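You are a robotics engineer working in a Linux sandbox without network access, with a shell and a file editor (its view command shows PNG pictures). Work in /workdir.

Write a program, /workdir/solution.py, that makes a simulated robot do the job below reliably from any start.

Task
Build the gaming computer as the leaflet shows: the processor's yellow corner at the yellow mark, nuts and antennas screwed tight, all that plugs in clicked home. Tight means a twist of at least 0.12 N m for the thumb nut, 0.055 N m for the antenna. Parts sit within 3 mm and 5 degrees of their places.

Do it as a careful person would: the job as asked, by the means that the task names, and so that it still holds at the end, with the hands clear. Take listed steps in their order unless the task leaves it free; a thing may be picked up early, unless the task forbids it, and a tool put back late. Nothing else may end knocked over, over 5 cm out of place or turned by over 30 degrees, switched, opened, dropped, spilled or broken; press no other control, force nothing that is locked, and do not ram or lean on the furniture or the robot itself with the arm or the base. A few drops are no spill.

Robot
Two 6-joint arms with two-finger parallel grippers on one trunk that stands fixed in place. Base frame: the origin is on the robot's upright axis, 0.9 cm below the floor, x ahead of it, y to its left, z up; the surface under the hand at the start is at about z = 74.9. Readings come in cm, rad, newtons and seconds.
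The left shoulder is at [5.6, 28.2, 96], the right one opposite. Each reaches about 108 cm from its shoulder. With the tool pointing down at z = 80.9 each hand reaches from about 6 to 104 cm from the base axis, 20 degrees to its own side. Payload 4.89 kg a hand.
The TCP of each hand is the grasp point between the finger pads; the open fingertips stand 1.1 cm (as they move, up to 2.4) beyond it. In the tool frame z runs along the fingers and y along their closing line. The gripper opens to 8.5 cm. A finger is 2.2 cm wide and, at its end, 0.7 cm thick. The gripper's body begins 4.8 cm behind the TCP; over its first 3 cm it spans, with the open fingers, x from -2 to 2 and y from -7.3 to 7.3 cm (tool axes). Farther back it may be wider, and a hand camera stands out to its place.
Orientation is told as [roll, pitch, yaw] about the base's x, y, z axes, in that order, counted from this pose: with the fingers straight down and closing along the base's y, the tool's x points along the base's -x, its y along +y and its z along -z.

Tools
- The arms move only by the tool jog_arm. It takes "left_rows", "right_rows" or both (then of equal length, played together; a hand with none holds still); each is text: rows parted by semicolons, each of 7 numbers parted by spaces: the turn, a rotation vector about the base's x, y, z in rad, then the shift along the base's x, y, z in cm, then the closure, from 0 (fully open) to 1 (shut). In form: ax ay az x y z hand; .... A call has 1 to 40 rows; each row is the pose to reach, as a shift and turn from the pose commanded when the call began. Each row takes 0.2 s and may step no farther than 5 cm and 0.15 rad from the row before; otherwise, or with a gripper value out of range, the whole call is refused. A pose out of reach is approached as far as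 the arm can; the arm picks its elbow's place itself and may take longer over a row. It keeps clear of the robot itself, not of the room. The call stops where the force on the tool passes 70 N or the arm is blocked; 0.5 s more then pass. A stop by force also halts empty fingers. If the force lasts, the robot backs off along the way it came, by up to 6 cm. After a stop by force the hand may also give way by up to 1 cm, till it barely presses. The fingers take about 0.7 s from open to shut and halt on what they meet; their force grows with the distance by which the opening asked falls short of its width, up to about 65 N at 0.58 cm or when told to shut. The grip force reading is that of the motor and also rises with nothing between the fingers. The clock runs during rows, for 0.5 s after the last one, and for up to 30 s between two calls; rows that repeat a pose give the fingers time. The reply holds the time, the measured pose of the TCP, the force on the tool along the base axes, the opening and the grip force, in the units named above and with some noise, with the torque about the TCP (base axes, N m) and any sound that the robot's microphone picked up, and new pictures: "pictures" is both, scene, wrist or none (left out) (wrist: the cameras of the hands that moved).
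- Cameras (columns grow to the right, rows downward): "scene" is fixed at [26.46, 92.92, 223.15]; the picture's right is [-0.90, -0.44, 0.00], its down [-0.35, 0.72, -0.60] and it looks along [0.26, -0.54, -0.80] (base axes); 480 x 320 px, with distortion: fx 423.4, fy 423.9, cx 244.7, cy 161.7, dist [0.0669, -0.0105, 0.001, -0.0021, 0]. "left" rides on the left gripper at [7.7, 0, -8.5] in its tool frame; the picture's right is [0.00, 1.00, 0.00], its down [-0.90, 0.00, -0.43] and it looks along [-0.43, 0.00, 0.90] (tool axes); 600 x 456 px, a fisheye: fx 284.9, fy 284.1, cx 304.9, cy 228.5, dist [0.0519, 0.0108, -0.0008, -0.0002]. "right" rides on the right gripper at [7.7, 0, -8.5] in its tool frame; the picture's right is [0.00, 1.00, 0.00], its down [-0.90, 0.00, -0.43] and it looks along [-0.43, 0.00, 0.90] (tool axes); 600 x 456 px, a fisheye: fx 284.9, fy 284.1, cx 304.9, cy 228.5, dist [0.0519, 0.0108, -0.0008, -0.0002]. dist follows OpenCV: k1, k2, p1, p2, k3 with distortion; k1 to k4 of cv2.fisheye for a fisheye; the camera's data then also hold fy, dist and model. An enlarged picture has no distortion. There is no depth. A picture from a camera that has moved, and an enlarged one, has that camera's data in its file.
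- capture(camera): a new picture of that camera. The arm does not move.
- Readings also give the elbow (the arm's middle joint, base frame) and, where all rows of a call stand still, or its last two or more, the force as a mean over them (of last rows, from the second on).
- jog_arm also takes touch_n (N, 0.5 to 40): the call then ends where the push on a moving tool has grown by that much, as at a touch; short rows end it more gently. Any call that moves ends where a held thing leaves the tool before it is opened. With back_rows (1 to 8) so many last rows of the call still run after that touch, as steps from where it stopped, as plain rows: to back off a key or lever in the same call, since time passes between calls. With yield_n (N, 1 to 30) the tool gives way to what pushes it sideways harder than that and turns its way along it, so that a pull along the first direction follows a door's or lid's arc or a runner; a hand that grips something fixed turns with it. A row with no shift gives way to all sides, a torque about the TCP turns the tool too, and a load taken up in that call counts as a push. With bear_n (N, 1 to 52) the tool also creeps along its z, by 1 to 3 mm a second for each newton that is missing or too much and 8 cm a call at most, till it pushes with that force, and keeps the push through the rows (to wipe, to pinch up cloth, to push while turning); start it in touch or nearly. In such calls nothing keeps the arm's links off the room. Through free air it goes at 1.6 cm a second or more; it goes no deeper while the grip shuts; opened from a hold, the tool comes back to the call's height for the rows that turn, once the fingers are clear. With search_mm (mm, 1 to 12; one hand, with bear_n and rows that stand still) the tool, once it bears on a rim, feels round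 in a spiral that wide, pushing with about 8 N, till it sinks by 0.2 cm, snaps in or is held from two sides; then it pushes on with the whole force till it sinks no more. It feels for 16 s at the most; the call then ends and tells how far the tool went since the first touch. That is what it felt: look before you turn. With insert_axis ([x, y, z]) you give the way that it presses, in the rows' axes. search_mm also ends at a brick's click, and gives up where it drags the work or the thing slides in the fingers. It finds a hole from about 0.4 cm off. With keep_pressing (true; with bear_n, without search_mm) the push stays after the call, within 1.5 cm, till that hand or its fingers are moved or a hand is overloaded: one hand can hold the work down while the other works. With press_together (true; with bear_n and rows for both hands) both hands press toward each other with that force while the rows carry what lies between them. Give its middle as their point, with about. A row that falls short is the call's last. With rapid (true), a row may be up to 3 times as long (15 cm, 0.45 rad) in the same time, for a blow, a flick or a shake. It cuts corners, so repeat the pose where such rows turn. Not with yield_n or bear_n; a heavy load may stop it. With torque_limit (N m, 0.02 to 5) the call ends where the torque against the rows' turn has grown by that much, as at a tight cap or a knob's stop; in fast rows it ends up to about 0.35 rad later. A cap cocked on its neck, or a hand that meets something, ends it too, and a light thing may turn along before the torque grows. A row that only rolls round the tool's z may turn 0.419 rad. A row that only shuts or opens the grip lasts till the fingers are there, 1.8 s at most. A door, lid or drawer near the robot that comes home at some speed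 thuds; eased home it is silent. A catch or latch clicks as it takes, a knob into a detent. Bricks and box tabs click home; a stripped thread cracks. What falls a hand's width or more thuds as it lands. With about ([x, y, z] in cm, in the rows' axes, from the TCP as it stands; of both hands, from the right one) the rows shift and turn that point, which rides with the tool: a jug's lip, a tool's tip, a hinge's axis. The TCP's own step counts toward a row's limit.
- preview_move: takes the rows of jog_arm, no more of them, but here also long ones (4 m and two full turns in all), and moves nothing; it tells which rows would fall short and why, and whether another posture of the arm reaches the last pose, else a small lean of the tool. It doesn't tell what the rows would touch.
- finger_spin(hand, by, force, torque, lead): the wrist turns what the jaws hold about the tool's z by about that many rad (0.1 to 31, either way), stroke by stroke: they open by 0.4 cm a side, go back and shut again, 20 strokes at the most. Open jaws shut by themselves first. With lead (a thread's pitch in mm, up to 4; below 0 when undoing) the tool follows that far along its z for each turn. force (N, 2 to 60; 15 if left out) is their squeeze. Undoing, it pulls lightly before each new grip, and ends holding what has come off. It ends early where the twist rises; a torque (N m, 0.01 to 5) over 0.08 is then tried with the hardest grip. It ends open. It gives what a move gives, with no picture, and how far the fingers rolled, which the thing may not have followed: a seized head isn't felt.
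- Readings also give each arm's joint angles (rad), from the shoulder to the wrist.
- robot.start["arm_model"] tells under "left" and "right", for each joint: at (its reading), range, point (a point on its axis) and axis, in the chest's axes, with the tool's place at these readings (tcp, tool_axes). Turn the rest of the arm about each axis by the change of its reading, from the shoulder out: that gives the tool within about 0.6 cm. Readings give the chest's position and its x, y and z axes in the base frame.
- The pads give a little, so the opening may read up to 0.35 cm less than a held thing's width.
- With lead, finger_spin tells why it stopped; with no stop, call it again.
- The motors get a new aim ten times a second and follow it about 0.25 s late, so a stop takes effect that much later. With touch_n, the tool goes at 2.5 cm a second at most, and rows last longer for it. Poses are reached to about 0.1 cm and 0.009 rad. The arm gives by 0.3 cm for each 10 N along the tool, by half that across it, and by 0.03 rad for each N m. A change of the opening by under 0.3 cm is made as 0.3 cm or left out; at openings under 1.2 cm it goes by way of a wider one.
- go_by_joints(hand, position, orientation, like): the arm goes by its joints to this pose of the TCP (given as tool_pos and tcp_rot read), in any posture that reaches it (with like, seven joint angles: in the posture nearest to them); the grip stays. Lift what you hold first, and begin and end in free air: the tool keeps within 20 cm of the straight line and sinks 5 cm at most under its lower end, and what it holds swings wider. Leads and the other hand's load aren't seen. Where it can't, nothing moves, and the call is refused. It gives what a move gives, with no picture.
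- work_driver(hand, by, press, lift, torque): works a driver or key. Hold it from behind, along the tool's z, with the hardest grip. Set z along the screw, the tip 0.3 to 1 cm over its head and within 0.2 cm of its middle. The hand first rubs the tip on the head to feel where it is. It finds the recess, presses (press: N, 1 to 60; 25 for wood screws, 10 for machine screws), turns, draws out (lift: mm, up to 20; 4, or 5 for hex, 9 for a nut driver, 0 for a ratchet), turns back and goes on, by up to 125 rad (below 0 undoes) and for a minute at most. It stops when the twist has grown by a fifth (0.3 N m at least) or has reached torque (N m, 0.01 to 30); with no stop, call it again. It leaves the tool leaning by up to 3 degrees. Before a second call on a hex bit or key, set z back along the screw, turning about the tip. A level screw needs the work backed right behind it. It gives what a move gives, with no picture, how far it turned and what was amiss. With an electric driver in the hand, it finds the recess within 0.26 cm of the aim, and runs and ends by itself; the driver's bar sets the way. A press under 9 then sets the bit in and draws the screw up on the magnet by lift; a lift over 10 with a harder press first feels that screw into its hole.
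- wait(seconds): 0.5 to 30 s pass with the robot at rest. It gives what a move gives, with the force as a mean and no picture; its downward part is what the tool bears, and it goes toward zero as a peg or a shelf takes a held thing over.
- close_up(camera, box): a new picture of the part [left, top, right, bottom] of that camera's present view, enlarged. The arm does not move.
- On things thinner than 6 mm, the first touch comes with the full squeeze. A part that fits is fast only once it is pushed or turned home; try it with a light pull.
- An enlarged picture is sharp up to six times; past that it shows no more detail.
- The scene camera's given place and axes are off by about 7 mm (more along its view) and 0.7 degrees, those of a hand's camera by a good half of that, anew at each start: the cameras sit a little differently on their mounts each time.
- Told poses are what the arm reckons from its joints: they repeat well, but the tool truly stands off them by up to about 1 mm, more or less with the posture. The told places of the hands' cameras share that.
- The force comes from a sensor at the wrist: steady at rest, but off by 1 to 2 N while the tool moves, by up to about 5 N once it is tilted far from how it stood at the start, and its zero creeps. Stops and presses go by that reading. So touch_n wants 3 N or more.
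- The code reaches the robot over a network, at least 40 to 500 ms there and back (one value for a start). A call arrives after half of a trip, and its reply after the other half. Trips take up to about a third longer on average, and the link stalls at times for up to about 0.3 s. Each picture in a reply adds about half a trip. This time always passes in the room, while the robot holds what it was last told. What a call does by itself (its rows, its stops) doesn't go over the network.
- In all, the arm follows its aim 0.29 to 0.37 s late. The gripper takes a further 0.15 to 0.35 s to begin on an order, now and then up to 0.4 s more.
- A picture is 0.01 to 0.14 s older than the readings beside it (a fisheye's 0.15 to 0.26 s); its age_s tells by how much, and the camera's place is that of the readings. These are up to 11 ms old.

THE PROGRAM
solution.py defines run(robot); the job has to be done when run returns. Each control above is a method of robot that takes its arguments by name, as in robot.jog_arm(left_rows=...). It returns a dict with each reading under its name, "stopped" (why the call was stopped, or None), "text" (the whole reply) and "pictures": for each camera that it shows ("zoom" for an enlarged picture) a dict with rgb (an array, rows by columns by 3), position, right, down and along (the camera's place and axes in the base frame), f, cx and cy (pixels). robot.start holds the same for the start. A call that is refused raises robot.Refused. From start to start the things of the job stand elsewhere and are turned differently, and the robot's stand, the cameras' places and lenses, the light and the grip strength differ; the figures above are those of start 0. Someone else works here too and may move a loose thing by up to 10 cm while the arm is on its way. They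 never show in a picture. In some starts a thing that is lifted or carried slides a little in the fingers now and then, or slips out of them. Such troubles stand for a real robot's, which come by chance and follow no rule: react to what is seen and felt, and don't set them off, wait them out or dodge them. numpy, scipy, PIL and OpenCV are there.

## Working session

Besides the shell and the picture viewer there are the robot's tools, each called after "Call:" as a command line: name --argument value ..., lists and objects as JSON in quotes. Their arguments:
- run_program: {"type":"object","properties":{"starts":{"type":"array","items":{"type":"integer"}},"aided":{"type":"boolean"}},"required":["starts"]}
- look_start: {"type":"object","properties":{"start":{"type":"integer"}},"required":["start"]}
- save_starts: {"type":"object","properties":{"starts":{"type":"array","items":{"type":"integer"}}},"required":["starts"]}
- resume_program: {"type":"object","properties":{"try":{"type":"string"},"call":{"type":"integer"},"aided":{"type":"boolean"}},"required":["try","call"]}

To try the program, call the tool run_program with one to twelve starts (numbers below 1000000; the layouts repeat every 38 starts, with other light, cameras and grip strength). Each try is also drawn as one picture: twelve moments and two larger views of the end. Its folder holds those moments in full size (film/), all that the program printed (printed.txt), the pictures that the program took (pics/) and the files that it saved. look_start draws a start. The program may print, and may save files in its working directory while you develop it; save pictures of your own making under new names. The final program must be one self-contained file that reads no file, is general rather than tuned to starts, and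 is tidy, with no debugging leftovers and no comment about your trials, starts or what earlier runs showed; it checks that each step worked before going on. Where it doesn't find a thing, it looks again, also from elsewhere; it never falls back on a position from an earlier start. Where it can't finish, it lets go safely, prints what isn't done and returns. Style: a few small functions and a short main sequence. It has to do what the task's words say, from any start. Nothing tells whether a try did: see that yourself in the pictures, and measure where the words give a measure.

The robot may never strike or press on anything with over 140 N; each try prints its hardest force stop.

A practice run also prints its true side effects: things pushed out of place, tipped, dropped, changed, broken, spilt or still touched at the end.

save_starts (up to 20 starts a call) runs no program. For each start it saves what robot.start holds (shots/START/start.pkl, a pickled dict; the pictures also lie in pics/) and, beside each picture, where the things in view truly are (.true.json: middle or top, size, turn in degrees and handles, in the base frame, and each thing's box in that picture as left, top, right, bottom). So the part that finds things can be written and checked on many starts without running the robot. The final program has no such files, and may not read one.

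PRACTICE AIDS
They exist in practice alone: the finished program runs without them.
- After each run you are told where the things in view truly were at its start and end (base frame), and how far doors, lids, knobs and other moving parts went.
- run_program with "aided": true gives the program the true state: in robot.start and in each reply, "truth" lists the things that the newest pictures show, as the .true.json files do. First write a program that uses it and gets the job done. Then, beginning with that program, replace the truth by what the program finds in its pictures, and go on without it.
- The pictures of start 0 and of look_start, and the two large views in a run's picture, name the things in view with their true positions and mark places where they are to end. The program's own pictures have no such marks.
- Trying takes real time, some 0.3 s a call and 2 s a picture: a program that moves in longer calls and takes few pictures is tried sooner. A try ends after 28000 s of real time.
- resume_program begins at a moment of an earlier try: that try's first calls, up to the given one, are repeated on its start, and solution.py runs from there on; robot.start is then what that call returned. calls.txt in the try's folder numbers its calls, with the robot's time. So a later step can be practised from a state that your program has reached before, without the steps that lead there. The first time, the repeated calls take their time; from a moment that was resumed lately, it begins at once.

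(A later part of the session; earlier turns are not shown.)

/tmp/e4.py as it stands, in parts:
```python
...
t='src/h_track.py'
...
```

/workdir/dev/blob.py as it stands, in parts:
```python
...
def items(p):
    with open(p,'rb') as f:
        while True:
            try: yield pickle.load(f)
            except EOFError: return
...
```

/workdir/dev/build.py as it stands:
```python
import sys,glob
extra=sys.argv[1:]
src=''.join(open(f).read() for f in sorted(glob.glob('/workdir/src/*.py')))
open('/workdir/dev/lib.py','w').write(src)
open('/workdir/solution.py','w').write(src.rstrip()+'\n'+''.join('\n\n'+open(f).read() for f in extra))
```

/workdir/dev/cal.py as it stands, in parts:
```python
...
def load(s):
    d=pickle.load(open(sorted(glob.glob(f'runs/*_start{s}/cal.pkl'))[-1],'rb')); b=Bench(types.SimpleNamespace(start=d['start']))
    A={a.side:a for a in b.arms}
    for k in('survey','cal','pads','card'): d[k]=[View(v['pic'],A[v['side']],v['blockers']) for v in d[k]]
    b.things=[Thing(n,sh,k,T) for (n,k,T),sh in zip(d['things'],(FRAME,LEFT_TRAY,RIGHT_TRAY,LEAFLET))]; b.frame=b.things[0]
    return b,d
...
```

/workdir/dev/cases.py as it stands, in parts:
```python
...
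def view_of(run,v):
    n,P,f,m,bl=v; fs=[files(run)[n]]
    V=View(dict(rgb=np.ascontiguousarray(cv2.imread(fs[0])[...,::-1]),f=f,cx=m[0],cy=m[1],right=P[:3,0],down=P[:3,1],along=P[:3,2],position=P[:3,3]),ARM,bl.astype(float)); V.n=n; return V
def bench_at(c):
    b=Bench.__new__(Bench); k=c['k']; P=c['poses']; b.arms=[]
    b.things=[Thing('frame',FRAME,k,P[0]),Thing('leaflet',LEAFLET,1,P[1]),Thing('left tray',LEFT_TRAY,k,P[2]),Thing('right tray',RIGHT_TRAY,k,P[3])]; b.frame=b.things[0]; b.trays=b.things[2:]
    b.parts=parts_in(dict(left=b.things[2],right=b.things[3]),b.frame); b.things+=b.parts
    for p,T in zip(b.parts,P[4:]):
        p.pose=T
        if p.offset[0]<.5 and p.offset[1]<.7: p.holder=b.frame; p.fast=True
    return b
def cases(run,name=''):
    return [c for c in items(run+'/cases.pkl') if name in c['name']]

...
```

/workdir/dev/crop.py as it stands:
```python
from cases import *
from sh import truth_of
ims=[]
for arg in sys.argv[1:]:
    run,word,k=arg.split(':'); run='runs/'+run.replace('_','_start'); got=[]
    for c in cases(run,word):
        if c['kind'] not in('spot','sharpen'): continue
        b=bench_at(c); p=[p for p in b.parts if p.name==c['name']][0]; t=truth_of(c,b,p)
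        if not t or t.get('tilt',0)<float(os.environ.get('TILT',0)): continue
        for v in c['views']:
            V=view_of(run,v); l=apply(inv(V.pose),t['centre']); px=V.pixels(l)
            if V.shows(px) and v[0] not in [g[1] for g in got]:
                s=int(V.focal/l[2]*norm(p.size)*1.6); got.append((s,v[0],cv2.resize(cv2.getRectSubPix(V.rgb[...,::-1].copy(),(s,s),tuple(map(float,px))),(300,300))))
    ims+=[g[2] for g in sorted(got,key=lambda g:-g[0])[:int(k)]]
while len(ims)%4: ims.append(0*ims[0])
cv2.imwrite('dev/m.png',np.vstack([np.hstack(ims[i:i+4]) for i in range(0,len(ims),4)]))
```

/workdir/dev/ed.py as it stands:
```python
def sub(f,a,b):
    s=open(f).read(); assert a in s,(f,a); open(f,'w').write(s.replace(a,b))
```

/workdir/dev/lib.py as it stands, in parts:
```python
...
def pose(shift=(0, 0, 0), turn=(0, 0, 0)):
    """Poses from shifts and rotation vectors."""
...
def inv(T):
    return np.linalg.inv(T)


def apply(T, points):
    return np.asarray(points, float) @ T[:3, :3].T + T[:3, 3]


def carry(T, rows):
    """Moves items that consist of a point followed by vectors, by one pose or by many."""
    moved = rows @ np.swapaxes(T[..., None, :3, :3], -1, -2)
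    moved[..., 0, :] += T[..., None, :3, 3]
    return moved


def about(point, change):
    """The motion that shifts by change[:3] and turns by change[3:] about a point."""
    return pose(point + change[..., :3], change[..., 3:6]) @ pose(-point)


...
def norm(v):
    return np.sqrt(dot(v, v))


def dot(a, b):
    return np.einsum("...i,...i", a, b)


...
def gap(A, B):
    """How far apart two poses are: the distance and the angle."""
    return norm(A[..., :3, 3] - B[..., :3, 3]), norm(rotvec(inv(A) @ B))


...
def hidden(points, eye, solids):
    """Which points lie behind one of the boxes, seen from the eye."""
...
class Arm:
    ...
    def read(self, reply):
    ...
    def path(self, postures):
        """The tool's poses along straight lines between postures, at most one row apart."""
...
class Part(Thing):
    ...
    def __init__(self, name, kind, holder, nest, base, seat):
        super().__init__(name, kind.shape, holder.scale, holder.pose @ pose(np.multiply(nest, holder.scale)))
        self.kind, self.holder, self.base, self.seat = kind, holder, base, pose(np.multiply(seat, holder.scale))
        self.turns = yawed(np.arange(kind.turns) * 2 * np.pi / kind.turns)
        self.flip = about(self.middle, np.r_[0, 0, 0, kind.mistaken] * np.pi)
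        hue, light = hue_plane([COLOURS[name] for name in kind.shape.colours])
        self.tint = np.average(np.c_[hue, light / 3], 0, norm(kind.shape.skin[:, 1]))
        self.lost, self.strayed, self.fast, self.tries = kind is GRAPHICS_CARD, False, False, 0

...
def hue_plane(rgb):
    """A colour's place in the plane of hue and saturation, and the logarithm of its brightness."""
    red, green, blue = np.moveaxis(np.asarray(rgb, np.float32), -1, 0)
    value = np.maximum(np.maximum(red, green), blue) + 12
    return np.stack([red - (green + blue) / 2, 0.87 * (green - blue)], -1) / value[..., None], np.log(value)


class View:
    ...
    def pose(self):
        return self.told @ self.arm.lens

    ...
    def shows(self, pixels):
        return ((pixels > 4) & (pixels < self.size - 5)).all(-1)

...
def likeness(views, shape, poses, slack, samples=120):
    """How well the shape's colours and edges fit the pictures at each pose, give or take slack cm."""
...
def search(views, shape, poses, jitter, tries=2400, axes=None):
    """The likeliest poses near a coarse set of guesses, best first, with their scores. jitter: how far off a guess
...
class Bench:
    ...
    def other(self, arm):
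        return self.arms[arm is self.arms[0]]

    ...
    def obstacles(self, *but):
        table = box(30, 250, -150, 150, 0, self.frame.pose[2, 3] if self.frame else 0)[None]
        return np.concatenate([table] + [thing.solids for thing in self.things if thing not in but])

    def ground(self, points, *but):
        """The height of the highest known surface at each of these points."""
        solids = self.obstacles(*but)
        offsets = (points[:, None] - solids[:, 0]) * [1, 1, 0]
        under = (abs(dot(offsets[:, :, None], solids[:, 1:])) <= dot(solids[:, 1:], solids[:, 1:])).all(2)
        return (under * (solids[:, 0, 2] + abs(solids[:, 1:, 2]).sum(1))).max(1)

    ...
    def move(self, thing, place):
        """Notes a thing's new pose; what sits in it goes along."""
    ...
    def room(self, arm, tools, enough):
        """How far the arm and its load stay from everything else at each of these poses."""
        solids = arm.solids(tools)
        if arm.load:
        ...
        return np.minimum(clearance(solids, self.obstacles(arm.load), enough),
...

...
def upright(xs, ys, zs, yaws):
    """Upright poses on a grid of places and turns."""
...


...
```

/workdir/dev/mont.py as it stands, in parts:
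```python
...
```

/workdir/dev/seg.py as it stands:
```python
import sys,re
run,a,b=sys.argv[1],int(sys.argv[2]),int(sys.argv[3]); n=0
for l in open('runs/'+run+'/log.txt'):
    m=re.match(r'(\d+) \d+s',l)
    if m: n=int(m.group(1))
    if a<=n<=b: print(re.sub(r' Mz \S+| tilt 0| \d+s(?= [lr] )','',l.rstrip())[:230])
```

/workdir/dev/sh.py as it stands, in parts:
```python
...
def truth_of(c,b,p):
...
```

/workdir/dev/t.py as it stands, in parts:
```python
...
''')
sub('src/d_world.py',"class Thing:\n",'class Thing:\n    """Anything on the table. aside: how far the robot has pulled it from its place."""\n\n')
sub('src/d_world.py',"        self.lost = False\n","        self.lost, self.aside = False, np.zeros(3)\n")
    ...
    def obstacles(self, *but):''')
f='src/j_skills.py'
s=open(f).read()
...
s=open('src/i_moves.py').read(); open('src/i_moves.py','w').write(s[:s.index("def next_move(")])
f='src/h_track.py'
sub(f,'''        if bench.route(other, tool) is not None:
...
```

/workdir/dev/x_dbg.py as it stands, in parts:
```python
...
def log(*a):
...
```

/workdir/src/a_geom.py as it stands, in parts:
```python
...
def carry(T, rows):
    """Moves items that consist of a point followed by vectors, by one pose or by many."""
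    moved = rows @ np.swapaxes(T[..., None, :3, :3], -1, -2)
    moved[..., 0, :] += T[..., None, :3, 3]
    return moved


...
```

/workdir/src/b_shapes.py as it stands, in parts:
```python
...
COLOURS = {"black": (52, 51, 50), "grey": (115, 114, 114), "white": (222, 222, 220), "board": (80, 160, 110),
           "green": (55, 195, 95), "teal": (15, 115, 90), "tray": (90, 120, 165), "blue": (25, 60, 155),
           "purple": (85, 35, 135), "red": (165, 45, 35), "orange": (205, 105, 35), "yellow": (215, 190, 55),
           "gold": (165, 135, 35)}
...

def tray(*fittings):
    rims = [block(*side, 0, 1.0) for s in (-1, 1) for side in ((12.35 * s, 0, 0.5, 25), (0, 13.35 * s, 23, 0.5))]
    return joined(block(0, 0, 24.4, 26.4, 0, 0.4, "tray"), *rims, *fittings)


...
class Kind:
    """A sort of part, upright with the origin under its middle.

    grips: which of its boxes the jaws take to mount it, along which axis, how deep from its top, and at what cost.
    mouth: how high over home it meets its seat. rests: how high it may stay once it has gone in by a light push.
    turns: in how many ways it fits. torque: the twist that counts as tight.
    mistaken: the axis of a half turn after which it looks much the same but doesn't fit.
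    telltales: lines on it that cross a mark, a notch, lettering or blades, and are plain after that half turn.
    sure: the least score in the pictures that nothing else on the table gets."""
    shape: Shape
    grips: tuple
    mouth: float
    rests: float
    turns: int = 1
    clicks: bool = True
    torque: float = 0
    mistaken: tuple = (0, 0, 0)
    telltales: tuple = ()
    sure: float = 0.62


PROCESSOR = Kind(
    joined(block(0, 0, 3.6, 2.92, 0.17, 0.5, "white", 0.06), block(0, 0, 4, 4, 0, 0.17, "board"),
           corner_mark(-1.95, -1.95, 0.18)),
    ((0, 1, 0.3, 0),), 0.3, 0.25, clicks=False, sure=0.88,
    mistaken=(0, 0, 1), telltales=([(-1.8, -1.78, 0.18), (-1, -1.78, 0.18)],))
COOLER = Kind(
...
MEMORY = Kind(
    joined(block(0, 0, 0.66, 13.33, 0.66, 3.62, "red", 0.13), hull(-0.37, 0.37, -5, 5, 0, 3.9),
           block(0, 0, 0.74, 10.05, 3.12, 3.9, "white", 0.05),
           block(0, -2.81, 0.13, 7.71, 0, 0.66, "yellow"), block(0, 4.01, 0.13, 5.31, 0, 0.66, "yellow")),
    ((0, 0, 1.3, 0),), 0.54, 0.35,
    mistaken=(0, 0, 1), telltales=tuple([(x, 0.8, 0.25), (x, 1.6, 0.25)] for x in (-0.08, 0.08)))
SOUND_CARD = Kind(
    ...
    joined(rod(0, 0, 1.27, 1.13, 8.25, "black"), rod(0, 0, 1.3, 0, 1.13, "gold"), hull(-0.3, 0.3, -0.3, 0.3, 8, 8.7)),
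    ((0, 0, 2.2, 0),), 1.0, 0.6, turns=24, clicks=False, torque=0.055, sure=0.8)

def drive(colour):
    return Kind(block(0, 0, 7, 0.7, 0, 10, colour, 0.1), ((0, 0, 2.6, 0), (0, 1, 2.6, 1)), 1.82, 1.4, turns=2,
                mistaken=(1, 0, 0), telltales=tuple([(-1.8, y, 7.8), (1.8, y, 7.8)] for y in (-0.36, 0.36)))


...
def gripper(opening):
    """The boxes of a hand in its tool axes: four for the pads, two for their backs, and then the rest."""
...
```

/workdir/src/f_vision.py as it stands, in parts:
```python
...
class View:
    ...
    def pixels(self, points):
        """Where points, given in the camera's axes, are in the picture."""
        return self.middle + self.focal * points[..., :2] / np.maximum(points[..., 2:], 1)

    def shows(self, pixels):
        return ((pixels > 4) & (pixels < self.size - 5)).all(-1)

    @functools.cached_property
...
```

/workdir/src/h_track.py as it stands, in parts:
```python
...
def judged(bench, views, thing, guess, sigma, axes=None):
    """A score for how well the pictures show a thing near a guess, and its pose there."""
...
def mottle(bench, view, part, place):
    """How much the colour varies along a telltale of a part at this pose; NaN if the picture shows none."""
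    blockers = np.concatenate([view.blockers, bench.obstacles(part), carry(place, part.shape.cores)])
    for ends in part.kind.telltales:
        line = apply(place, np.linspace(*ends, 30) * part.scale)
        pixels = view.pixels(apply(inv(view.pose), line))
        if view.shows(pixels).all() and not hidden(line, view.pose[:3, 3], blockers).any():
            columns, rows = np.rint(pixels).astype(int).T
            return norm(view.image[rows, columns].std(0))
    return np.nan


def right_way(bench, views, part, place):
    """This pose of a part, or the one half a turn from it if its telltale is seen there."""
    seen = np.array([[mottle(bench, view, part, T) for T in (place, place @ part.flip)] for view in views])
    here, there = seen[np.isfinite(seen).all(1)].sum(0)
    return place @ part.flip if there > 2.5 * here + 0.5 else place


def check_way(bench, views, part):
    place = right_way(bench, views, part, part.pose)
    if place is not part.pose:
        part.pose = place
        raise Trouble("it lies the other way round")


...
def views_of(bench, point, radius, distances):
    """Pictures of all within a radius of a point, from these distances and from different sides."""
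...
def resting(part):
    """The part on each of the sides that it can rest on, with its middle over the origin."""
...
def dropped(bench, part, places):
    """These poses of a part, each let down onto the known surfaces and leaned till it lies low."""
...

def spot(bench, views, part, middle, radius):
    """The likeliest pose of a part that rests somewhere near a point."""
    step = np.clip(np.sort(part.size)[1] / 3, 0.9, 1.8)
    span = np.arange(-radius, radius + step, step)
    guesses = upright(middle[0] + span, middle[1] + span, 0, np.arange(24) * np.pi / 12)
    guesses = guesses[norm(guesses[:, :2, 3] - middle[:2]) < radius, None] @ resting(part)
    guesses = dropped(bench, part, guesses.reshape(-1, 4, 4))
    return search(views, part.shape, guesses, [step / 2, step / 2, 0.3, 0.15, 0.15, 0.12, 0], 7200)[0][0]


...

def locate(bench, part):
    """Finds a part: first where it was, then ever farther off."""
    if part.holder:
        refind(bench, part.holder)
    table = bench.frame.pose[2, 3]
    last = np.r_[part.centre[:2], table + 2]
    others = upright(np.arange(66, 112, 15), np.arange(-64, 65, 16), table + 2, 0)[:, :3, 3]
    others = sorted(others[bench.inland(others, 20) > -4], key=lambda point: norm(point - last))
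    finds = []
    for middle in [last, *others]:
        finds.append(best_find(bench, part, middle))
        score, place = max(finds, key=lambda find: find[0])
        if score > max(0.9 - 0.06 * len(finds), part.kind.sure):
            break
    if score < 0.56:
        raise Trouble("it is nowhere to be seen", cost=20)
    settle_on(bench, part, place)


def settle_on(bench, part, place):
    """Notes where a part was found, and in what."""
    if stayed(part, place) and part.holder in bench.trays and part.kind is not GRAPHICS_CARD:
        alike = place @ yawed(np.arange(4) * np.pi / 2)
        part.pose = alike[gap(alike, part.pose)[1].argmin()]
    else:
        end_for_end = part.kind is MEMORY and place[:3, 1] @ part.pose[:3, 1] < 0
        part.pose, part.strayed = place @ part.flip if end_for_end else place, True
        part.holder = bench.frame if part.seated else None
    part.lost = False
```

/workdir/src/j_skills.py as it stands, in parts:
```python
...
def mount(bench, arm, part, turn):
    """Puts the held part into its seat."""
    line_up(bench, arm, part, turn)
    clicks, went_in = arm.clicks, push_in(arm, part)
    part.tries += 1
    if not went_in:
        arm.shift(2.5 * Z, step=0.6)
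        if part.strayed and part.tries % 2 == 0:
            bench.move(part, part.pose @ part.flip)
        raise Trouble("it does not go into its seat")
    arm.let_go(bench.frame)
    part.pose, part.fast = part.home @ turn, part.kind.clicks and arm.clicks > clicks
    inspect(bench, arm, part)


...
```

View /workdir/dev/m.png

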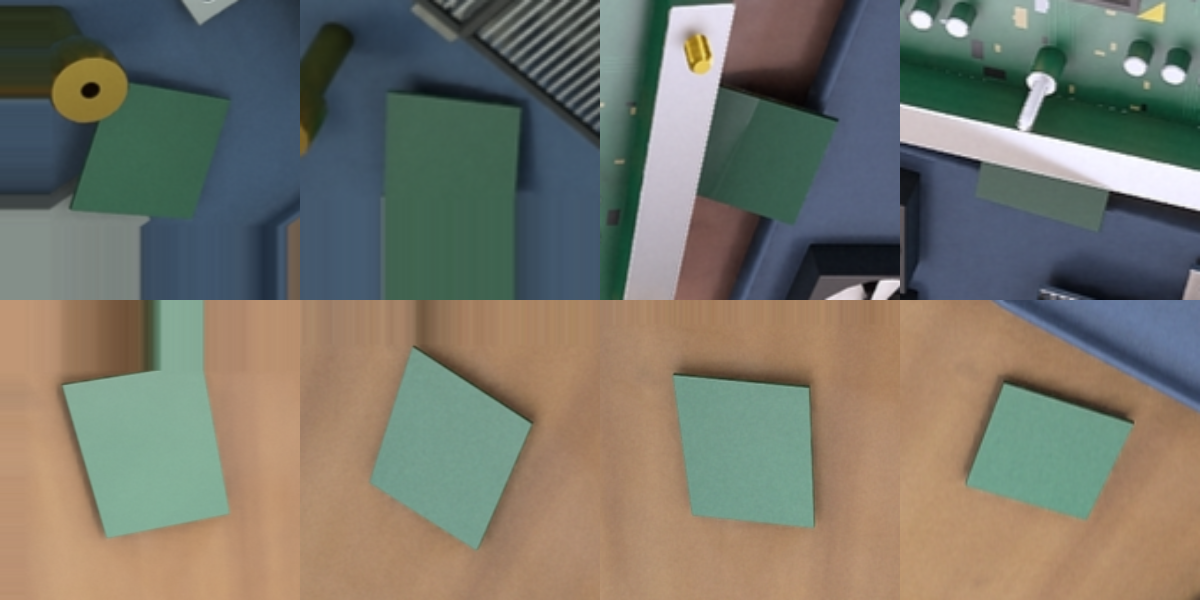

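```bash
cd /workdir; python dev/mont.py 4 400 runs/023_start21/s0039?_proc* runs/023_start21/s0043?_proc*; grep -m2 sharpen runs/023_start21/log.txt
```

```text
sharpen .49/.97 .50/.99 .23/.61 .29/.60 .21/.55 .30/.60 .38/.63 .49/.81 .35/.58 .49/.80 .51/.98 .52/1.00 .43/.71 .48/.73 .30/.56 .39/.61 [81.48 16.75 75.76] up [.01 .02 1.] TRUE [.02 .05 -.06] tilt 0
sharpen .52/.96 .51/.95 .44/.77 .46/.78 .30/.58 .48/.78 .72/1.00 .76/1.05 .76/1.05 .76/1.05 .54/.99 .53/.98 .76/1.04 .78/1.06 .60/.88 .78/1.07 [81.49 16.74 75.43] up [.01 0. -1.] TRUE [.01 .06 .27] tilt 0
```

View /workdir/dev/m.png

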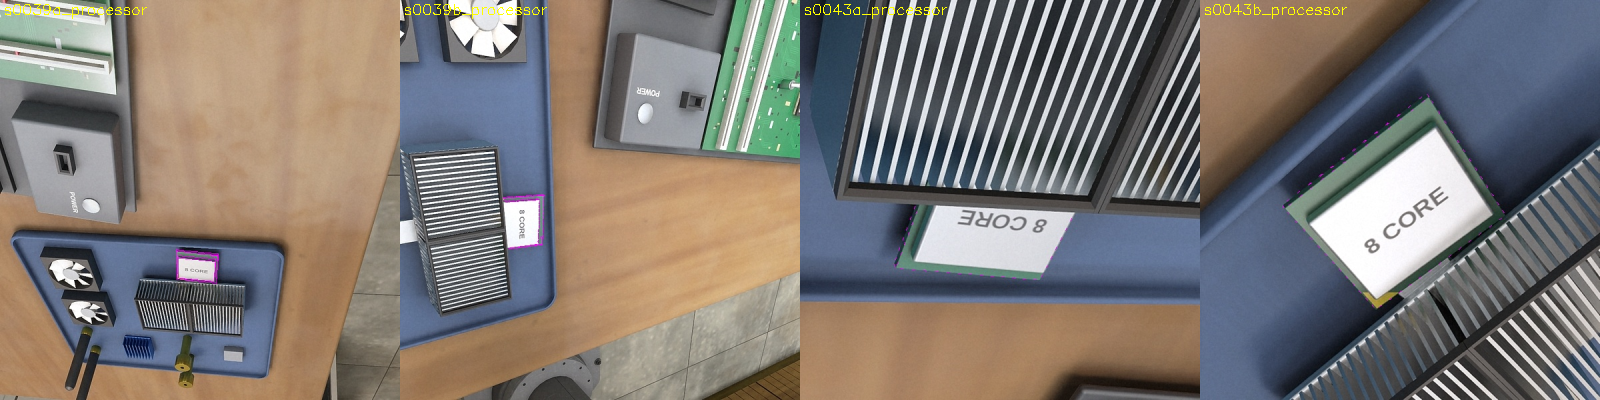

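```bash
cd /workdir; cat > /tmp/e.py <<'E'
import sys; sys.path.insert(0,'dev')
from ed import sub
f='src/h_track.py'
s=open(f).read(); a=s.index('def spot('); b=s.index('def locate(')
s=s[:a]+'''def credible(bench, views, part, guess):
    """The score and pose of a loose part near a guess; the score is less where other things would hide it."""
    score, place = judged(bench, views, part, guess, [0.3, 0.3, 0.3, 0.05, 0.05, 0.05], guess @ pose(part.middle))
    points, normals = carry(place, part.shape.skin).swapaxes(0, 1)
    shown = [np.average(~hidden(points, eye, bench.obstacles(part)), weights=np.maximum(dot(eye - points, normals), 0))
             for eye in (view.pose[:3, 3] for view in views)]
    return score * min(0.2 + 1.2 * np.mean(shown), 1), place


def spot(bench, views, part, middle, radius):
    """The likeliest pose of a part that rests somewhere near a point, out of the best on each patch of ground."""
    step = np.clip(np.sort(part.size)[1] / 3, 0.9, 1.8)
    span, jitter = np.arange(-radius, radius + step, step), [step / 2, step / 2, 0.3, 0.15, 0.15, 0.12, 0]
    guesses = upright(middle[0] + span, middle[1] + span, 0, np.arange(24) * np.pi / 12)
    guesses = guesses[norm(guesses[:, :2, 3] - middle[:2]) < radius, None] @ resting(part)
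    guesses = dropped(bench, part, guesses.reshape(-1, 4, 4))
    points = guesses[:, :3] @ np.r_[part.middle, 1]
    on_frame = (abs(apply(inv(bench.frame.pose), points)) < bench.frame.size / 2)[:, :2].all(1)
    patches = np.rint((points - middle) / radius * 1.5) @ [2, 6, 0] + on_frame
    finds = [credible(bench, views, part, search(views, part.shape, guesses[patches == patch], jitter)[0][0])
             for patch in set(patches)]
    return max(finds, key=lambda find: find[0])[1]


def sharpen(bench, views, part, guess):
    """The score and pose of the best fit near a rough guess, or near a turn of it that takes up the same room."""
    turns = Rotation.create_group("O").as_rotvec()
    turns = about(part.middle, np.c_[0 * turns, turns][np.argsort(norm(turns))])
    alike = (abs(np.log(abs(turns[:, :3, :3]) @ part.size / part.size)) < 0.05).all(1)
    steady, finds = ((guess @ turns)[:, 2, :3] @ resting(part)[:, 2, :3].T).max(1), []
    for turn in turns[alike & (steady > steady[0] - 0.1)]:
        rough = search(views, part.shape, (guess @ turn)[None], [0.4, 0.4, 0.3, 0.07, 0.07, 0.05, 0], 600)[0][0]
        finds += [credible(bench, views, part, T) for T in (rough, guess @ turn)]
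    scores, places = map(np.array, zip(*finds))
    return finds[(scores + likeness(views, part.shape, places, 0.05, 900) / 2).argmax()]


def views_for(bench, part, point, radius, distance):
    """Two pictures in which to look for a part, with the others of its kind left out."""
    views = views_of(bench, point, radius + norm(part.size) / 2, (distance, distance))
    twins = [other.solids for other in bench.parts if other.kind is part.kind and other is not part]
    for view in views:
        view.blockers = np.concatenate([view.blockers, *twins])
    return views


def stayed(part, place):
    return norm(apply(place, part.middle) - part.centre) < 0.5 and place[:3, 2] @ part.pose[:3, 2] > 0.998


def best_find(bench, part, middle):
    """The score and pose of what looks most like a part around a point."""
    views = views_for(bench, part, middle, 11, 36)
    score, place = credible(bench, views, part, part.pose)
    if score < 1:
        elsewhere = sharpen(bench, views, part, spot(bench, views, part, middle, 13))
        score, place = elsewhere if elsewhere[0] > score + 0.12 else (score, place)
    if score > 0.4:
        views += views_for(bench, part, apply(place, part.middle), 1.5, 21)
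        score, place = sharpen(bench, views[2:], part, place)
    place = right_way(bench, views, part, min(place, place @ part.flip, key=lambda T: gap(T, part.pose)[1]))
    return score + 0.35 * (score > 0.55 and stayed(part, place)), place


'''+s[b:]
s=s.replace('for middle in [last, *others]:','for middle in [last, last, *others]:')
s=s.replace('''        end_for_end = part.kind is MEMORY and place[:3, 1] @ part.pose[:3, 1] < 0
        part.pose, part.strayed = place @ part.flip if end_for_end else place, True
''','''        part.pose, part.strayed = place, True
''')
open(f,'w').write(s)
sub('src/d_world.py','''        hue, light = hue_plane([COLOURS[name] for name in kind.shape.colours])
        self.tint = np.average(np.c_[hue, light / 3], 0, norm(kind.shape.skin[:, 1]))
''','')
f='src/b_shapes.py'
sub(f,'sure=0.88','sure=0.77'); sub(f,'sure=0.8)','sure=0.72)')
E
python /tmp/e.py; python dev/build.py dev/x_dbg.py
cat > dev/sp.py <<'E'
from cases import *
from sh import truth_of
import multiprocessing as mp,time
cv2.setNumThreads(1)
def do(a):
    run,i=a; c=cases(run)[i]; b=bench_at(c); p=[p for p in b.parts if p.name==c['name']][0]; V=[view_of(run,v) for v in c['views']]; t=truth_of(c,b,p)
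    for v in V: v.blockers=np.concatenate([v.blockers[:44]]+[o.solids for o in b.parts if o.kind is p.kind and o is not p])
    t0=time.time(); G=spot(b,V,p,c['middle'],13); t1=time.time(); s,P=sharpen(b,V,p,G); P=right_way(b,V,p,min(P,P@p.flip,key=lambda T:gap(T,p.pose)[1]))
    print(run[5:],c['n'],c['name'],'s %.2f err %.2f %.2f tilt %.0f/%s off %.0f t %.0f %.0f'%(s,norm(apply(G,p.middle)-t['centre']),norm(apply(P,p.middle)-t['centre']),np.degrees(np.arccos(P[2,2].clip(-1,1))),t.get('tilt'),norm((t['centre']-c['middle'])[:2]),t1-t0,time.time()-t1),flush=True)
if __name__=='__main__':
    J=[]
    for run in sys.argv[2:]:
        seen={}
        for i,c in enumerate(cases(run)):
            if c['kind']=='spot' and any(w in c['name'] for w in sys.argv[1].split(',')):
                b=bench_at(c); t=truth_of(c,b,[p for p in b.parts if p.name==c['name']][0])
                if t and norm((t['centre']-c['middle'])[:2])<12 and seen.get(c['name'],0)<int(os.environ.get('N',1)): J.append((run,i)); seen[c['name']]=seen.get(c['name'],0)+1
    print(len(J),flush=True)
    with mp.Pool(2) as P: P.map(do,J,1)
E
export OMP_NUM_THREADS=1 OPENBLAS_NUM_THREADS=1; python -c "
import sys; sys.path.insert(0,'dev')
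from lib import *
print(len(gripper(3))+6)"; time N=2 python dev/sp.py processor,fan runs/023_start*
```

```text
22
21
023_start0 213 first fan s 0.76 err 0.59 0.10 tilt 63/115 off 5 t 30 8
023_start0 39 processor s 0.86 err 0.08 0.08 tilt 1/0 off 2 t 32 7
023_start10 39 processor s 0.61 err 12.29 11.91 tilt 172/155 off 11 t 32 6
023_start0 222 first fan s 0.74 err 5.95 5.02 tilt 0/115 off 6 t 35 8
023_start10 307 first fan s 0.93 err 0.12 0.12 tilt 179/0 off 0 t 34 8
023_start10 316 first fan s 0.79 err 0.11 0.10 tilt 1/0 off 1 t 34 8
023_start13 59 processor s 0.85 err 0.38 0.41 tilt 41/58 off 7 t 25 7
023_start13 180 first fan s 0.75 err 0.08 0.08 tilt 180/180 off 12 t 32 8
023_start17 64 processor s 0.89 err 0.06 0.06 tilt 56/55 off 7 t 22 7
023_start17 165 first fan s 0.95 err 0.10 0.10 tilt 1/0 off 7 t 40 8
023_start17 193 first fan s 0.81 err 0.15 0.15 tilt 1/0 off 8 t 32 8
023_start18 39 processor s 0.94 err 0.13 0.13 tilt 9/10 off 10 t 28 7
023_start21 39 processor s 0.99 err 0.07 0.09 tilt 2/0 off 6 t 26 7
023_start21 126 processor s 0.98 err 0.07 0.05 tilt 179/180 off 2 t 26 7
023_start23 39 processor s 0.96 err 0.03 0.04 tilt 0/0 off 7 t 21 7
023_start24 39 processor s 0.96 err 0.20 0.19 tilt 1/0 off 5 t 21 7
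023_start23 58 processor s 0.86 err 0.09 0.09 tilt 1/0 off 0 t 29 7
023_start24 272 first fan s 0.91 err 0.18 0.18 tilt 8/8 off 6 t 29 8
023_start24 247 first fan s 0.96 err 0.17 0.17 tilt 8/8 off 6 t 35 8
023_start6 39 processor s 1.04 err 0.25 0.25 tilt 0/0 off 9 t 21 7
023_start9 327 first fan s 0.93 err 0.14 0.15 tilt 1/0 off 8 t 33 8
real	6m34.319s
user	12m40.631s
sys	0m4.626s
```

```bash
cd /workdir; cat > /tmp/e.py <<'E'
import sys; sys.path.insert(0,'dev')
from ed import sub
f='src/b_shapes.py'
sub(f,'''    telltales: lines on it that cross a mark, a notch, lettering or blades, and are plain after that half turn.
''','''    telltales: rows of points on it that cross a mark, a notch, lettering or blades, but not after that half turn.
''')
sub(f,'telltales=([(-1.8, -1.78, 0.18), (-1, -1.78, 0.18)],))','telltales=(dots((-1.4, -1.78, 0.18), 0.4 * X),))')
sub(f,'''    ((0, 0, 0.9, 0), (0, 1, 0.9, 0)), 0.3, 0.1, turns=4, sure=0.77,
    mistaken=(1, 0, 0), telltales=([(-2.1, 0, 1.51), (2.1, 0, 1.51)], [(-1.5, -1.5, -0.01), (1.5, 1.5, -0.01)]))
''','''    ((0, 0, 0.9, 0), (0, 1, 0.9, 0)), 0.3, 0.1, turns=4, sure=0.77, mistaken=(1, 0, 0),
    telltales=(np.vstack([dots(1.51 * Z, 2.1 * X), dots((2.1, 2.1, 1.51), 0.1 * X)]), dots(-0.01 * Z, 1.5 * (X + Y))))
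''')
sub(f,'tuple([(x, 0.8, 0.25), (x, 1.6, 0.25)] for x in (-0.08, 0.08))','tuple(dots((x, 1.2, 0.25), 0.4 * Y) for x in (-0.08, 0.08))')
sub(f,'tuple([(-1.8, y, 7.8), (1.8, y, 7.8)] for y in (-0.36, 0.36))','tuple(dots((0, y, 7.8), 1.8 * X) for y in (-0.36, 0.36))')
sub(f,'''def tray(*''','''def dots(middle, half):
    return middle + np.outer(np.linspace(-1, 1, 30), half)


def tray(*''')
f='src/h_track.py'
sub(f,'''    for ends in part.kind.telltales:
        line = apply(place, np.linspace(*ends, 30) * part.scale)
        pixels = view.pixels(apply(inv(view.pose), line))
        if view.shows(pixels).all() and not hidden(line, view.pose[:3, 3], blockers).any():
''','''    for points in (apply(place, telltale * part.scale) for telltale in part.kind.telltales):
        pixels = view.pixels(apply(inv(view.pose), points))
        if view.shows(pixels).all() and not hidden(points, view.pose[:3, 3], blockers).any():
''')
sub(f,'there > 2.5 * here + 0.5','there > 3 * here + 0.4')
sub(f,'''    place = right_way(bench, views, part, part.pose)
    if place is not part.pose:
''','''    place = right_way(bench, views, part, part.pose)
    if place is not part.pose and (part.strayed or part.tries or part.kind is PROCESSOR):
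''')
f='src/j_skills.py'
sub(f,'''        if part.strayed and part.tries % 2 == 0:
            bench.move(part, part.pose @ part.flip)
''','')
E
python /tmp/e.py; python dev/build.py dev/x_dbg.py; export OMP_NUM_THREADS=1 OPENBLAS_NUM_THREADS=1; cd dev; cat > /tmp/p.py <<'E'
import sys,os; sys.path.insert(0,'/workdir/dev'); os.chdir('/workdir')
from sp import *
import cProfile,pstats
run='runs/023_start10'; i=[i for i,c in enumerate(cases(run)) if c['kind']=='spot' and c['n']==307][0]
cProfile.run('do((run,i))','/tmp/prof'); pstats.Stats('/tmp/prof').sort_stats('cumtime').print_stats(18)
E
python /tmp/p.py | cut -c1-150
```

```text
023_start10 307 first fan s 0.94 err 0.12 0.12 tilt 179/0 off 0 t 37 8
Mon Jan  4 18:51:47 2027    /tmp/prof

         739193 function calls (739183 primitive calls) in 45.216 seconds

   Ordered by: cumulative time
   List reduced from 420 to 18 due to restriction <18>

   ncalls  tottime  percall  cumtime  percall filename:lineno(function)
        1    0.000    0.000   45.216   45.216 {built-in method builtins.exec}
        1    0.000    0.000   45.216   45.216 <string>:1(<module>)
        1    0.001    0.001   45.215   45.215 /workdir/dev/sp.py:5(do)
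      156    2.190    0.014   42.686    0.274 /workdir/dev/lib.py:804(likeness)
       21    0.073    0.003   41.574    1.980 /workdir/dev/lib.py:832(search)
        1    0.003    0.003   36.949   36.949 /workdir/dev/lib.py:1348(spot)
     8162   19.108    0.002   19.126    0.002 /workdir/dev/lib.py:65(carry)
        1    0.001    0.001    8.201    8.201 /workdir/dev/lib.py:1363(sharpen)
      312    0.843    0.003    7.000    0.022 /workdir/dev/lib.py:759(softened)
     1404    1.384    0.001    6.869    0.005 /workdir/dev/lib.py:817(tally)
     3878    4.699    0.001    4.699    0.001 /workdir/dev/lib.py:730(pixels)
     1584    1.091    0.001    3.909    0.002 /workdir/dev/lib.py:734(shows)
    15242    3.248    0.000    3.248    0.000 {method 'reduce' of 'numpy.ufunc' objects}
       29    0.003    0.000    3.076    0.106 /workdir/dev/lib.py:1339(credible)
       29    0.009    0.000    2.999    0.103 /workdir/dev/lib.py:1184(judged)
    14316    0.050    0.000    2.877    0.000 /workdir/dev/lib.py:85(dot)
     2765    0.006    0.000    2.875    0.001 {method 'all' of 'numpy.ndarray' objects}
```

```bash
cd /workdir; cat > /tmp/e.py <<'E'
import sys; sys.path.insert(0,'dev')
from ed import sub
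sub('src/a_geom.py','''    moved = rows @ np.swapaxes(T[..., None, :3, :3], -1, -2)
''','''    *sets, count, each, _ = rows.shape
    moved = rows.reshape(*sets, count * each, 3) @ np.swapaxes(T[..., :3, :3], -1, -2).copy()
    moved = moved.reshape(*moved.shape[:-2], count, each, 3)
''')
sub('src/f_vision.py','''        return ((pixels > 4) & (pixels < self.size - 5)).all(-1)
''','''        inside = (pixels > 4) & (pixels < self.size - 5)
        return inside[..., 0] & inside[..., 1]
''')
E
python /tmp/e.py; python dev/build.py dev/x_dbg.py; export OMP_NUM_THREADS=1 OPENBLAS_NUM_THREADS=1; sed -i 's/^import cProfile/import lib\n_m=lib.mottle\ndef m(*a):\n    r=_m(*a); print(r,a[3][2,2]); return r\nlib.mottle=m\nimport cProfile/' /tmp/p.py; python /tmp/p.py | cut -c1-150 | head -24;  python dev/crop.py 023_10:fan:4
```

```text
6.6592607 -0.9999097176306837
4.1822724 0.9999097176306837
3.4389093 -0.9999097176306837
4.359976 0.9999097176306837
023_start10 307 first fan s 0.94 err 0.12 0.12 tilt 179/0 off 0 t 21 6
Mon Jan  4 18:52:23 2027    /tmp/prof

         758935 function calls (758925 primitive calls) in 26.831 seconds

   Ordered by: cumulative time
   List reduced from 421 to 18 due to restriction <18>

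   ncalls  tottime  percall  cumtime  percall filename:lineno(function)
        1    0.000    0.000   26.831   26.831 {built-in method builtins.exec}
        1    0.000    0.000   26.831   26.831 <string>:1(<module>)
        1    0.001    0.001   26.830   26.830 /workdir/dev/sp.py:5(do)
      156    2.152    0.014   24.345    0.156 /workdir/dev/lib.py:807(likeness)
       21    0.074    0.004   23.295    1.109 /workdir/dev/lib.py:835(search)
        1    0.003    0.003   20.791   20.791 /workdir/dev/lib.py:1351(spot)
      312    0.854    0.003    6.791    0.022 /workdir/dev/lib.py:762(softened)
        1    0.001    0.001    5.981    5.981 /workdir/dev/lib.py:1366(sharpen)
     3878    4.700    0.001    4.700    0.001 /workdir/dev/lib.py:732(pixels)
     1404    1.299    0.001    4.143    0.003 /workdir/dev/lib.py:820(tally)
     8162    3.787    0.000    3.824    0.000 /workdir/dev/lib.py:65(carry)
```

View /workdir/dev/m.png

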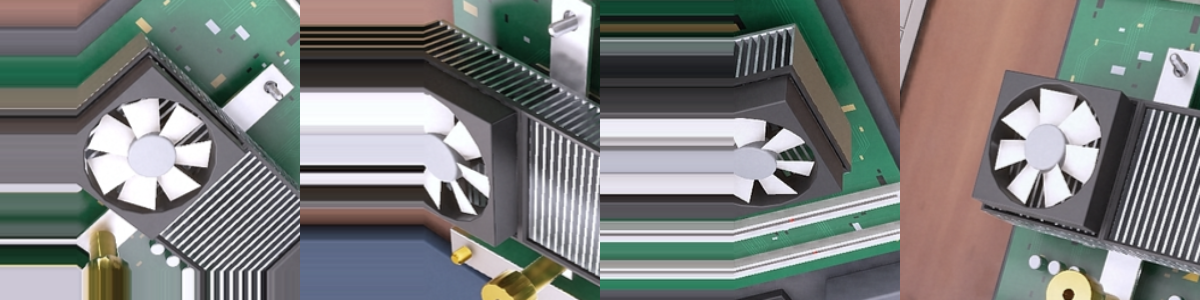

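```bash
cd /workdir; cat > /tmp/e.py <<'E'
import sys; sys.path.insert(0,'dev')
from ed import sub
sub('src/h_track.py','''    place = right_way(bench, views, part, min(place, place @ part.flip, key=lambda T: gap(T, part.pose)[1]))
''','''    place = max(place, place @ part.flip, key=lambda T: 2 * T[2, 2] + T[:3, 1] @ part.pose[:3, 1])
    place = right_way(bench, views, part, place)
''')
sub('src/f_vision.py','''        return self.middle + self.focal * points[..., :2] / np.maximum(points[..., 2:], 1)
''','''        zoom = self.focal / np.maximum(points[..., 2], 1)
        return np.stack([self.middle[axis] + zoom * points[..., axis] for axis in (0, 1)], -1)
''')
E
python /tmp/e.py; python dev/brief.py runs/023_start6 runs/023_start17 runs/023_start10 runs/023_start24 runs/023_start23 | cut -c1-900 | grep -i "card\|start"
```

```text
## runs/023_start6
card 207: S S R-drag S S R-shove… S L-shove S S R-shove… S S R-drag S L-shove… **too many looks; **382 GAVE UP;
## runs/023_start17
card 345: S S R-shove… S S **it was found;… **too many looks; **449 GAVE UP;
## runs/023_start10
card 479: S S R-shove S S R-drag S S R-shove… S S R-drag… **too many looks; **656 GAVE UP;
## runs/023_start24
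card 498: S S R-hand_ L-hand_ R-mount SNAP R-drag…
## runs/023_start23
card 341: S S R-shove S S L-shove **way to it;…… S S L-shove **way to it; **too many looks; **481 GAVE UP;
```

```bash
cd /workdir; ls shots | sort -n | tr '\n' ' '; python - <<'E'
import json,glob,os
for s in sorted(os.listdir('shots'),key=int):
    got=None
    for f in glob.glob(f'shots/{s}/pics/*.true.json'):
        j=json.load(open(f)); T=j if isinstance(j,list) else j.get('things',[])
        for t in T:
            if 'graphics' in t['name']: got=t
    print(s,got and {k:v for k,v in got.items() if k in('centre','middle','top','tilt','turned','turn')})
E
python dev/seg.py 023_start23 341 482 | grep -v "^miss\|^snap\|^offset" | cut -c1-230 | grep "plan\|sharpen\|TROUBLE\|touch"
```

```text
0 1 2 3 4 5 6 7 8 9 10 11 12 13 14 15 16 17 18 19 20 21 22 23 24 25 38 39 0 {'centre': [95.2, -20.1, 78.5], 'tilt': 7}
1 {'centre': [101.8, -25.6, 76.7], 'tilt': 84}
2 {'centre': [87.1, -47.6, 77.3], 'tilt': 0}
3 {'centre': [96.4, -30.9, 74.6], 'tilt': 90}
4 {'centre': [107.9, -30.7, 74.5], 'tilt': 90}
5 {'centre': [93.8, -22.6, 76.9], 'tilt': 0}
6 {'centre': [106.8, -7.6, 75.2], 'tilt': 75}
7 {'centre': [101.7, -12.1, 74.3], 'tilt': 90}
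8 {'centre': [92.4, -37.3, 75.4], 'tilt': 90}
9 {'centre': [97.8, -29.7, 77.4], 'tilt': 6}
10 {'centre': [105.9, -23.1, 76.2], 'tilt': 90}
11 {'centre': [96.6, -29.4, 74.7], 'tilt': 90}
12 {'centre': [106.6, -19.7, 76.6], 'tilt': 91}
13 {'centre': [100.5, -45.3, 75.8], 'tilt': 90}
14 {'centre': [101.4, -0.4, 74.6], 'tilt': 90}
15 {'centre': [102.2, -24.6, 74.3], 'tilt': 90}
16 {'centre': [95.4, -36.5, 75.6], 'tilt': 90}
17 {'centre': [108.5, -27.9, 74.4], 'tilt': 90}
18 {'centre': [96.9, -30.0, 77.7], 'tilt': 0}
19 {'centre': [104.7, -20.0, 75.3], 'tilt': 90}
20 {'centre': [94.7, -35.0, 75.9], 'tilt': 90}
21 {'centre': [97.2, -37.9, 75.7], 'tilt': 90}
22 {'centre': [104.8, -11.7, 75.9], 'tilt': 90}
23 {'centre': [103.0, -17.9, 76.1], 'tilt': 90}
24 {'centre': [88.5, -49.3, 75.0], 'tilt': 76}
25 {'centre': [86.6, -53.9, 77.6], 'tilt': 6}
38 {'centre': [95.2, -20.1, 78.5], 'tilt': 7}
39 {'centre': [102.0, -25.6, 76.7], 'tilt': 84}
sharpen .41/.88 .41/.88 .30/.77 .29/.75 .24/.32 .26/.34 .21/.34 .20/.34 [103.06 -17.95 76.04] up [-0. 1. .02] TRUE [-.06 .05 .06] tilt 90
sharpen .54/1.08 .53/1.05 .40/.87 .42/.89 .19/.31 .20/.33 .18/.37 .18/.37 [102.98 -17.92 76.08] up [-0. 1. .01] TRUE [.02 .02 .02] tilt 90
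plan right shove 5.4
355 r 9 touch_n=4 [108.17 -25.89 78.63] F [-.5 -1.9 .2] w .0 37.7
357 r 7 touch_n=15 [106.99 -20.58 78.57] F [-.3 -2.7 -.5] w .0 38.1
sharpen .44/.95 .43/.94 .38/.90 .33/.86 .25/.45 .21/.40 .25/.46 .23/.44 [101.02 -14.52 76.12] up [-0. 1. -0.] TRUE [-.02 .02 -.02] tilt 90
sharpen .42/.90 .41/.89 .26/.67 .27/.66 .16/.28 .16/.24 .10/.24 .16/.31 [100.97 -14.56 76.13] up [-0. 1. .01] TRUE [.03 .06 -.03] tilt 90
plan left shove 4.1
374 l 9 touch_n=4 [97.91 -8.02 78.14] F [-1.8 .2 0.] w 8.12 .0 row 7 (left hand): touch
TROUBLE 375 graphics card the fingers met something on the way to it
sharpen .32/.78 .30/.76 .42/.92 .42/.91 .19/.37 .20/.37 .19/.30 .18/.26 [101.06 -14.56 76.01] up [-0. 1. .02] TRUE [-.06 .06 .09] tilt 90
sharpen .51/1.03 .50/1.03 .41/.90 .39/.86 .13/.28 .19/.26 .22/.36 .22/.35 [100.98 -14.55 76.1] up [-0. 1. -0.] TRUE [.02 .05 0.] tilt 90
plan left shove 4.2
389 l 9 touch_n=4 [97.91 -8.02 78.08] F [-1.5 .6 .9] w 8.12 .0 row 7 (left hand): touch
TROUBLE 390 graphics card the fingers met something on the way to it
sharpen .46/.99 .46/.99 .30/.81 .30/.79 .18/.31 .18/.30 .21/.36 .20/.36 [101.03 -14.51 76.05] up [0. 1. .01] TRUE [-.03 .01 .05] tilt 90
sharpen .52/1.04 .52/1.05 .35/.80 .30/.77 .18/.27 .19/.28 .20/.32 .20/.35 [101.02 -14.55 76.06] up [-0. 1. .01] TRUE [-.02 .05 .04] tilt 90
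plan left shove 4.4
404 l 9 touch_n=4 [97.87 -8.04 77.82] F [-1.4 .3 .2] w 8.12 .0 row 8 (left hand): touch
TROUBLE 405 graphics card the fingers met something on the way to it
sharpen .46/.98 .45/.99 .42/.92 .42/.91 .13/.29 .10/.22 .16/.31 .21/.31 [101. -14.55 76.1] up [-0. 1. -.01] TRUE [0. .05 0.] tilt 90
plan left shove 4.3
420 l 9 touch_n=4 [97.83 -8.04 77.8] F [-1.4 -.3 -.2] w 8.12 .1 row 7 (left hand): touch
TROUBLE 421 graphics card the fingers met something on the way to it
sharpen .48/1.02 .49/1.03 .40/.88 .38/.86 .12/.27 .21/.32 .21/.36 .22/.37 [101. -14.56 76.09] up [-0. 1. -.01] TRUE [0. .06 .01] tilt 90
plan left shove 4.4
435 l 9 touch_n=4 [97.84 -8.08 77.63] F [-3.2 0. .5] w 8.12 .0 row 8 (left hand): touch
TROUBLE 436 graphics card the fingers met something on the way to it
sharpen .44/.94 .45/.96 .40/.88 .40/.88 .10/.29 .19/.28 .18/.35 .17/.35 [100.99 -14.53 76.1] up [-0. 1. -.01] TRUE [.01 .03 -0.] tilt 90
plan left shove 4.3
450 l 9 touch_n=4 [97.92 -8.01 77.79] F [-1.9 .9 0.] w 8.12 .2 row 7 (left hand): touch
TROUBLE 451 graphics card the fingers met something on the way to it
sharpen .47/1.00 .46/.99 .31/.79 .32/.80 .16/.22 .18/.27 .19/.33 .18/.31 [101. -14.54 76.07] up [-0. 1. .01] TRUE [-0. .04 .03] tilt 90
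plan left shove 4.3
465 l 9 touch_n=4 [97.81 -8.05 77.44] F [-3. 1.3 -.2] w 8.12 .0 row 8 (left hand): touch
TROUBLE 466 graphics card the fingers met something on the way to it
sharpen .29/.79 .29/.78 .43/.97 .43/.96 .20/.39 .20/.39 .21/.36 .22/.36 [101.05 -14.52 76.06] up [0. 1. .02] TRUE [-.05 .02 .04] tilt 90
sharpen .46/.96 .45/.96 .38/.82 .40/.85 .13/.32 .22/.33 .11/.26 .21/.37 [101.02 -14.54 76.06] up [-0. 1. -0.] TRUE [-.02 .04 .04] tilt 90
plan left shove 4.3
480 l 9 touch_n=4 [97.88 -8.09 77.54] F [-2. .5 0.] w 8.12 .0 row 8 (left hand): touch
TROUBLE 481 graphics card the fingers met something on the way to it
TROUBLE 481 graphics card too many looks
TROUBLE 481 GAVE UP
plan right mount 1.1 z [0. -.13 -.99] w 6.74
```

```bash
cd /workdir; python dev/seg.py 023_start23 369 376 | cut -c1-230; ls runs/023_start23 | grep -v jpg; grep -i -n "moved\|pushed\|leant" runs/023_start23/*.txt | head; python dev/mont.py 2 600 runs/023_start23/w0372_card.jpg runs/023_start23/w0478_card.jpg; cat dev/top.py
```

```text
370 r 21 [42.03 -51.96 112.02] F [-.6 -.1 .3] w 8.53 .1
371 l 27 [97.85 -8.07 88.36] F [-1.7 .3 .1] w 8.12 .0
watch graphics card .63/1.23 [.08 .06 0.] [0. 0. .1] TRUE [-.05 -.01 -.03] tilt 90
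373 l 4 [97.91 -8.01 79.7] F [-2.1 .8 .4] w 8.12 .1
374 l 9 touch_n=4 [97.91 -8.02 78.14] F [-1.8 .2 0.] w 8.12 .0 row 7 (left hand): touch
375 l 4 [97.92 -8. 82.18] F [-1.4 -.1 -.6] w 8.12 .1
TROUBLE 375 graphics card the fingers met something on the way to it
snap 375
376 l 28 [42.01 52.04 111.99] F [.3 -.1 -.1] w 8.12 .0
calls.txt
cases.pkl
film
film.png
log.txt
miss.txt
pics
printed.txt
snaps.pkl
solution.py
from sim import *
def top(b,f,extra=()):
    im=np.full((520,700,3),255,np.uint8)
    px=lambda p:np.c_[350-5*p[:,1],520-5*(p[:,0]-40)].astype(np.int32)
    for t in b.things:
        for s in t.solids: cv2.polylines(im,[cv2.convexHull(px(corners(s[None])))],True,(0,0,255) if 'graph' in t.name else (90,90,90))
    for s in extra: cv2.polylines(im,[cv2.convexHull(px(corners(s[None])))],True,(255,0,0))
    for a in b.arms: cv2.circle(im,tuple(px(a.base[None])[0].tolist()),5*106,(0,180,0))
    cv2.imwrite(f,im)
if __name__=='__main__':
    from mont import mont
    for s in sys.argv[1:]: b=bench_of(int(s)); top(b,'/tmp/top%s.png'%s); print(s,b.parts[11].centre,b.parts[11].pose[:3,:3].round(2).tolist())
    mont(['/tmp/top%s.png'%s for s in sys.argv[1:]],len(sys.argv)-1,600)
```

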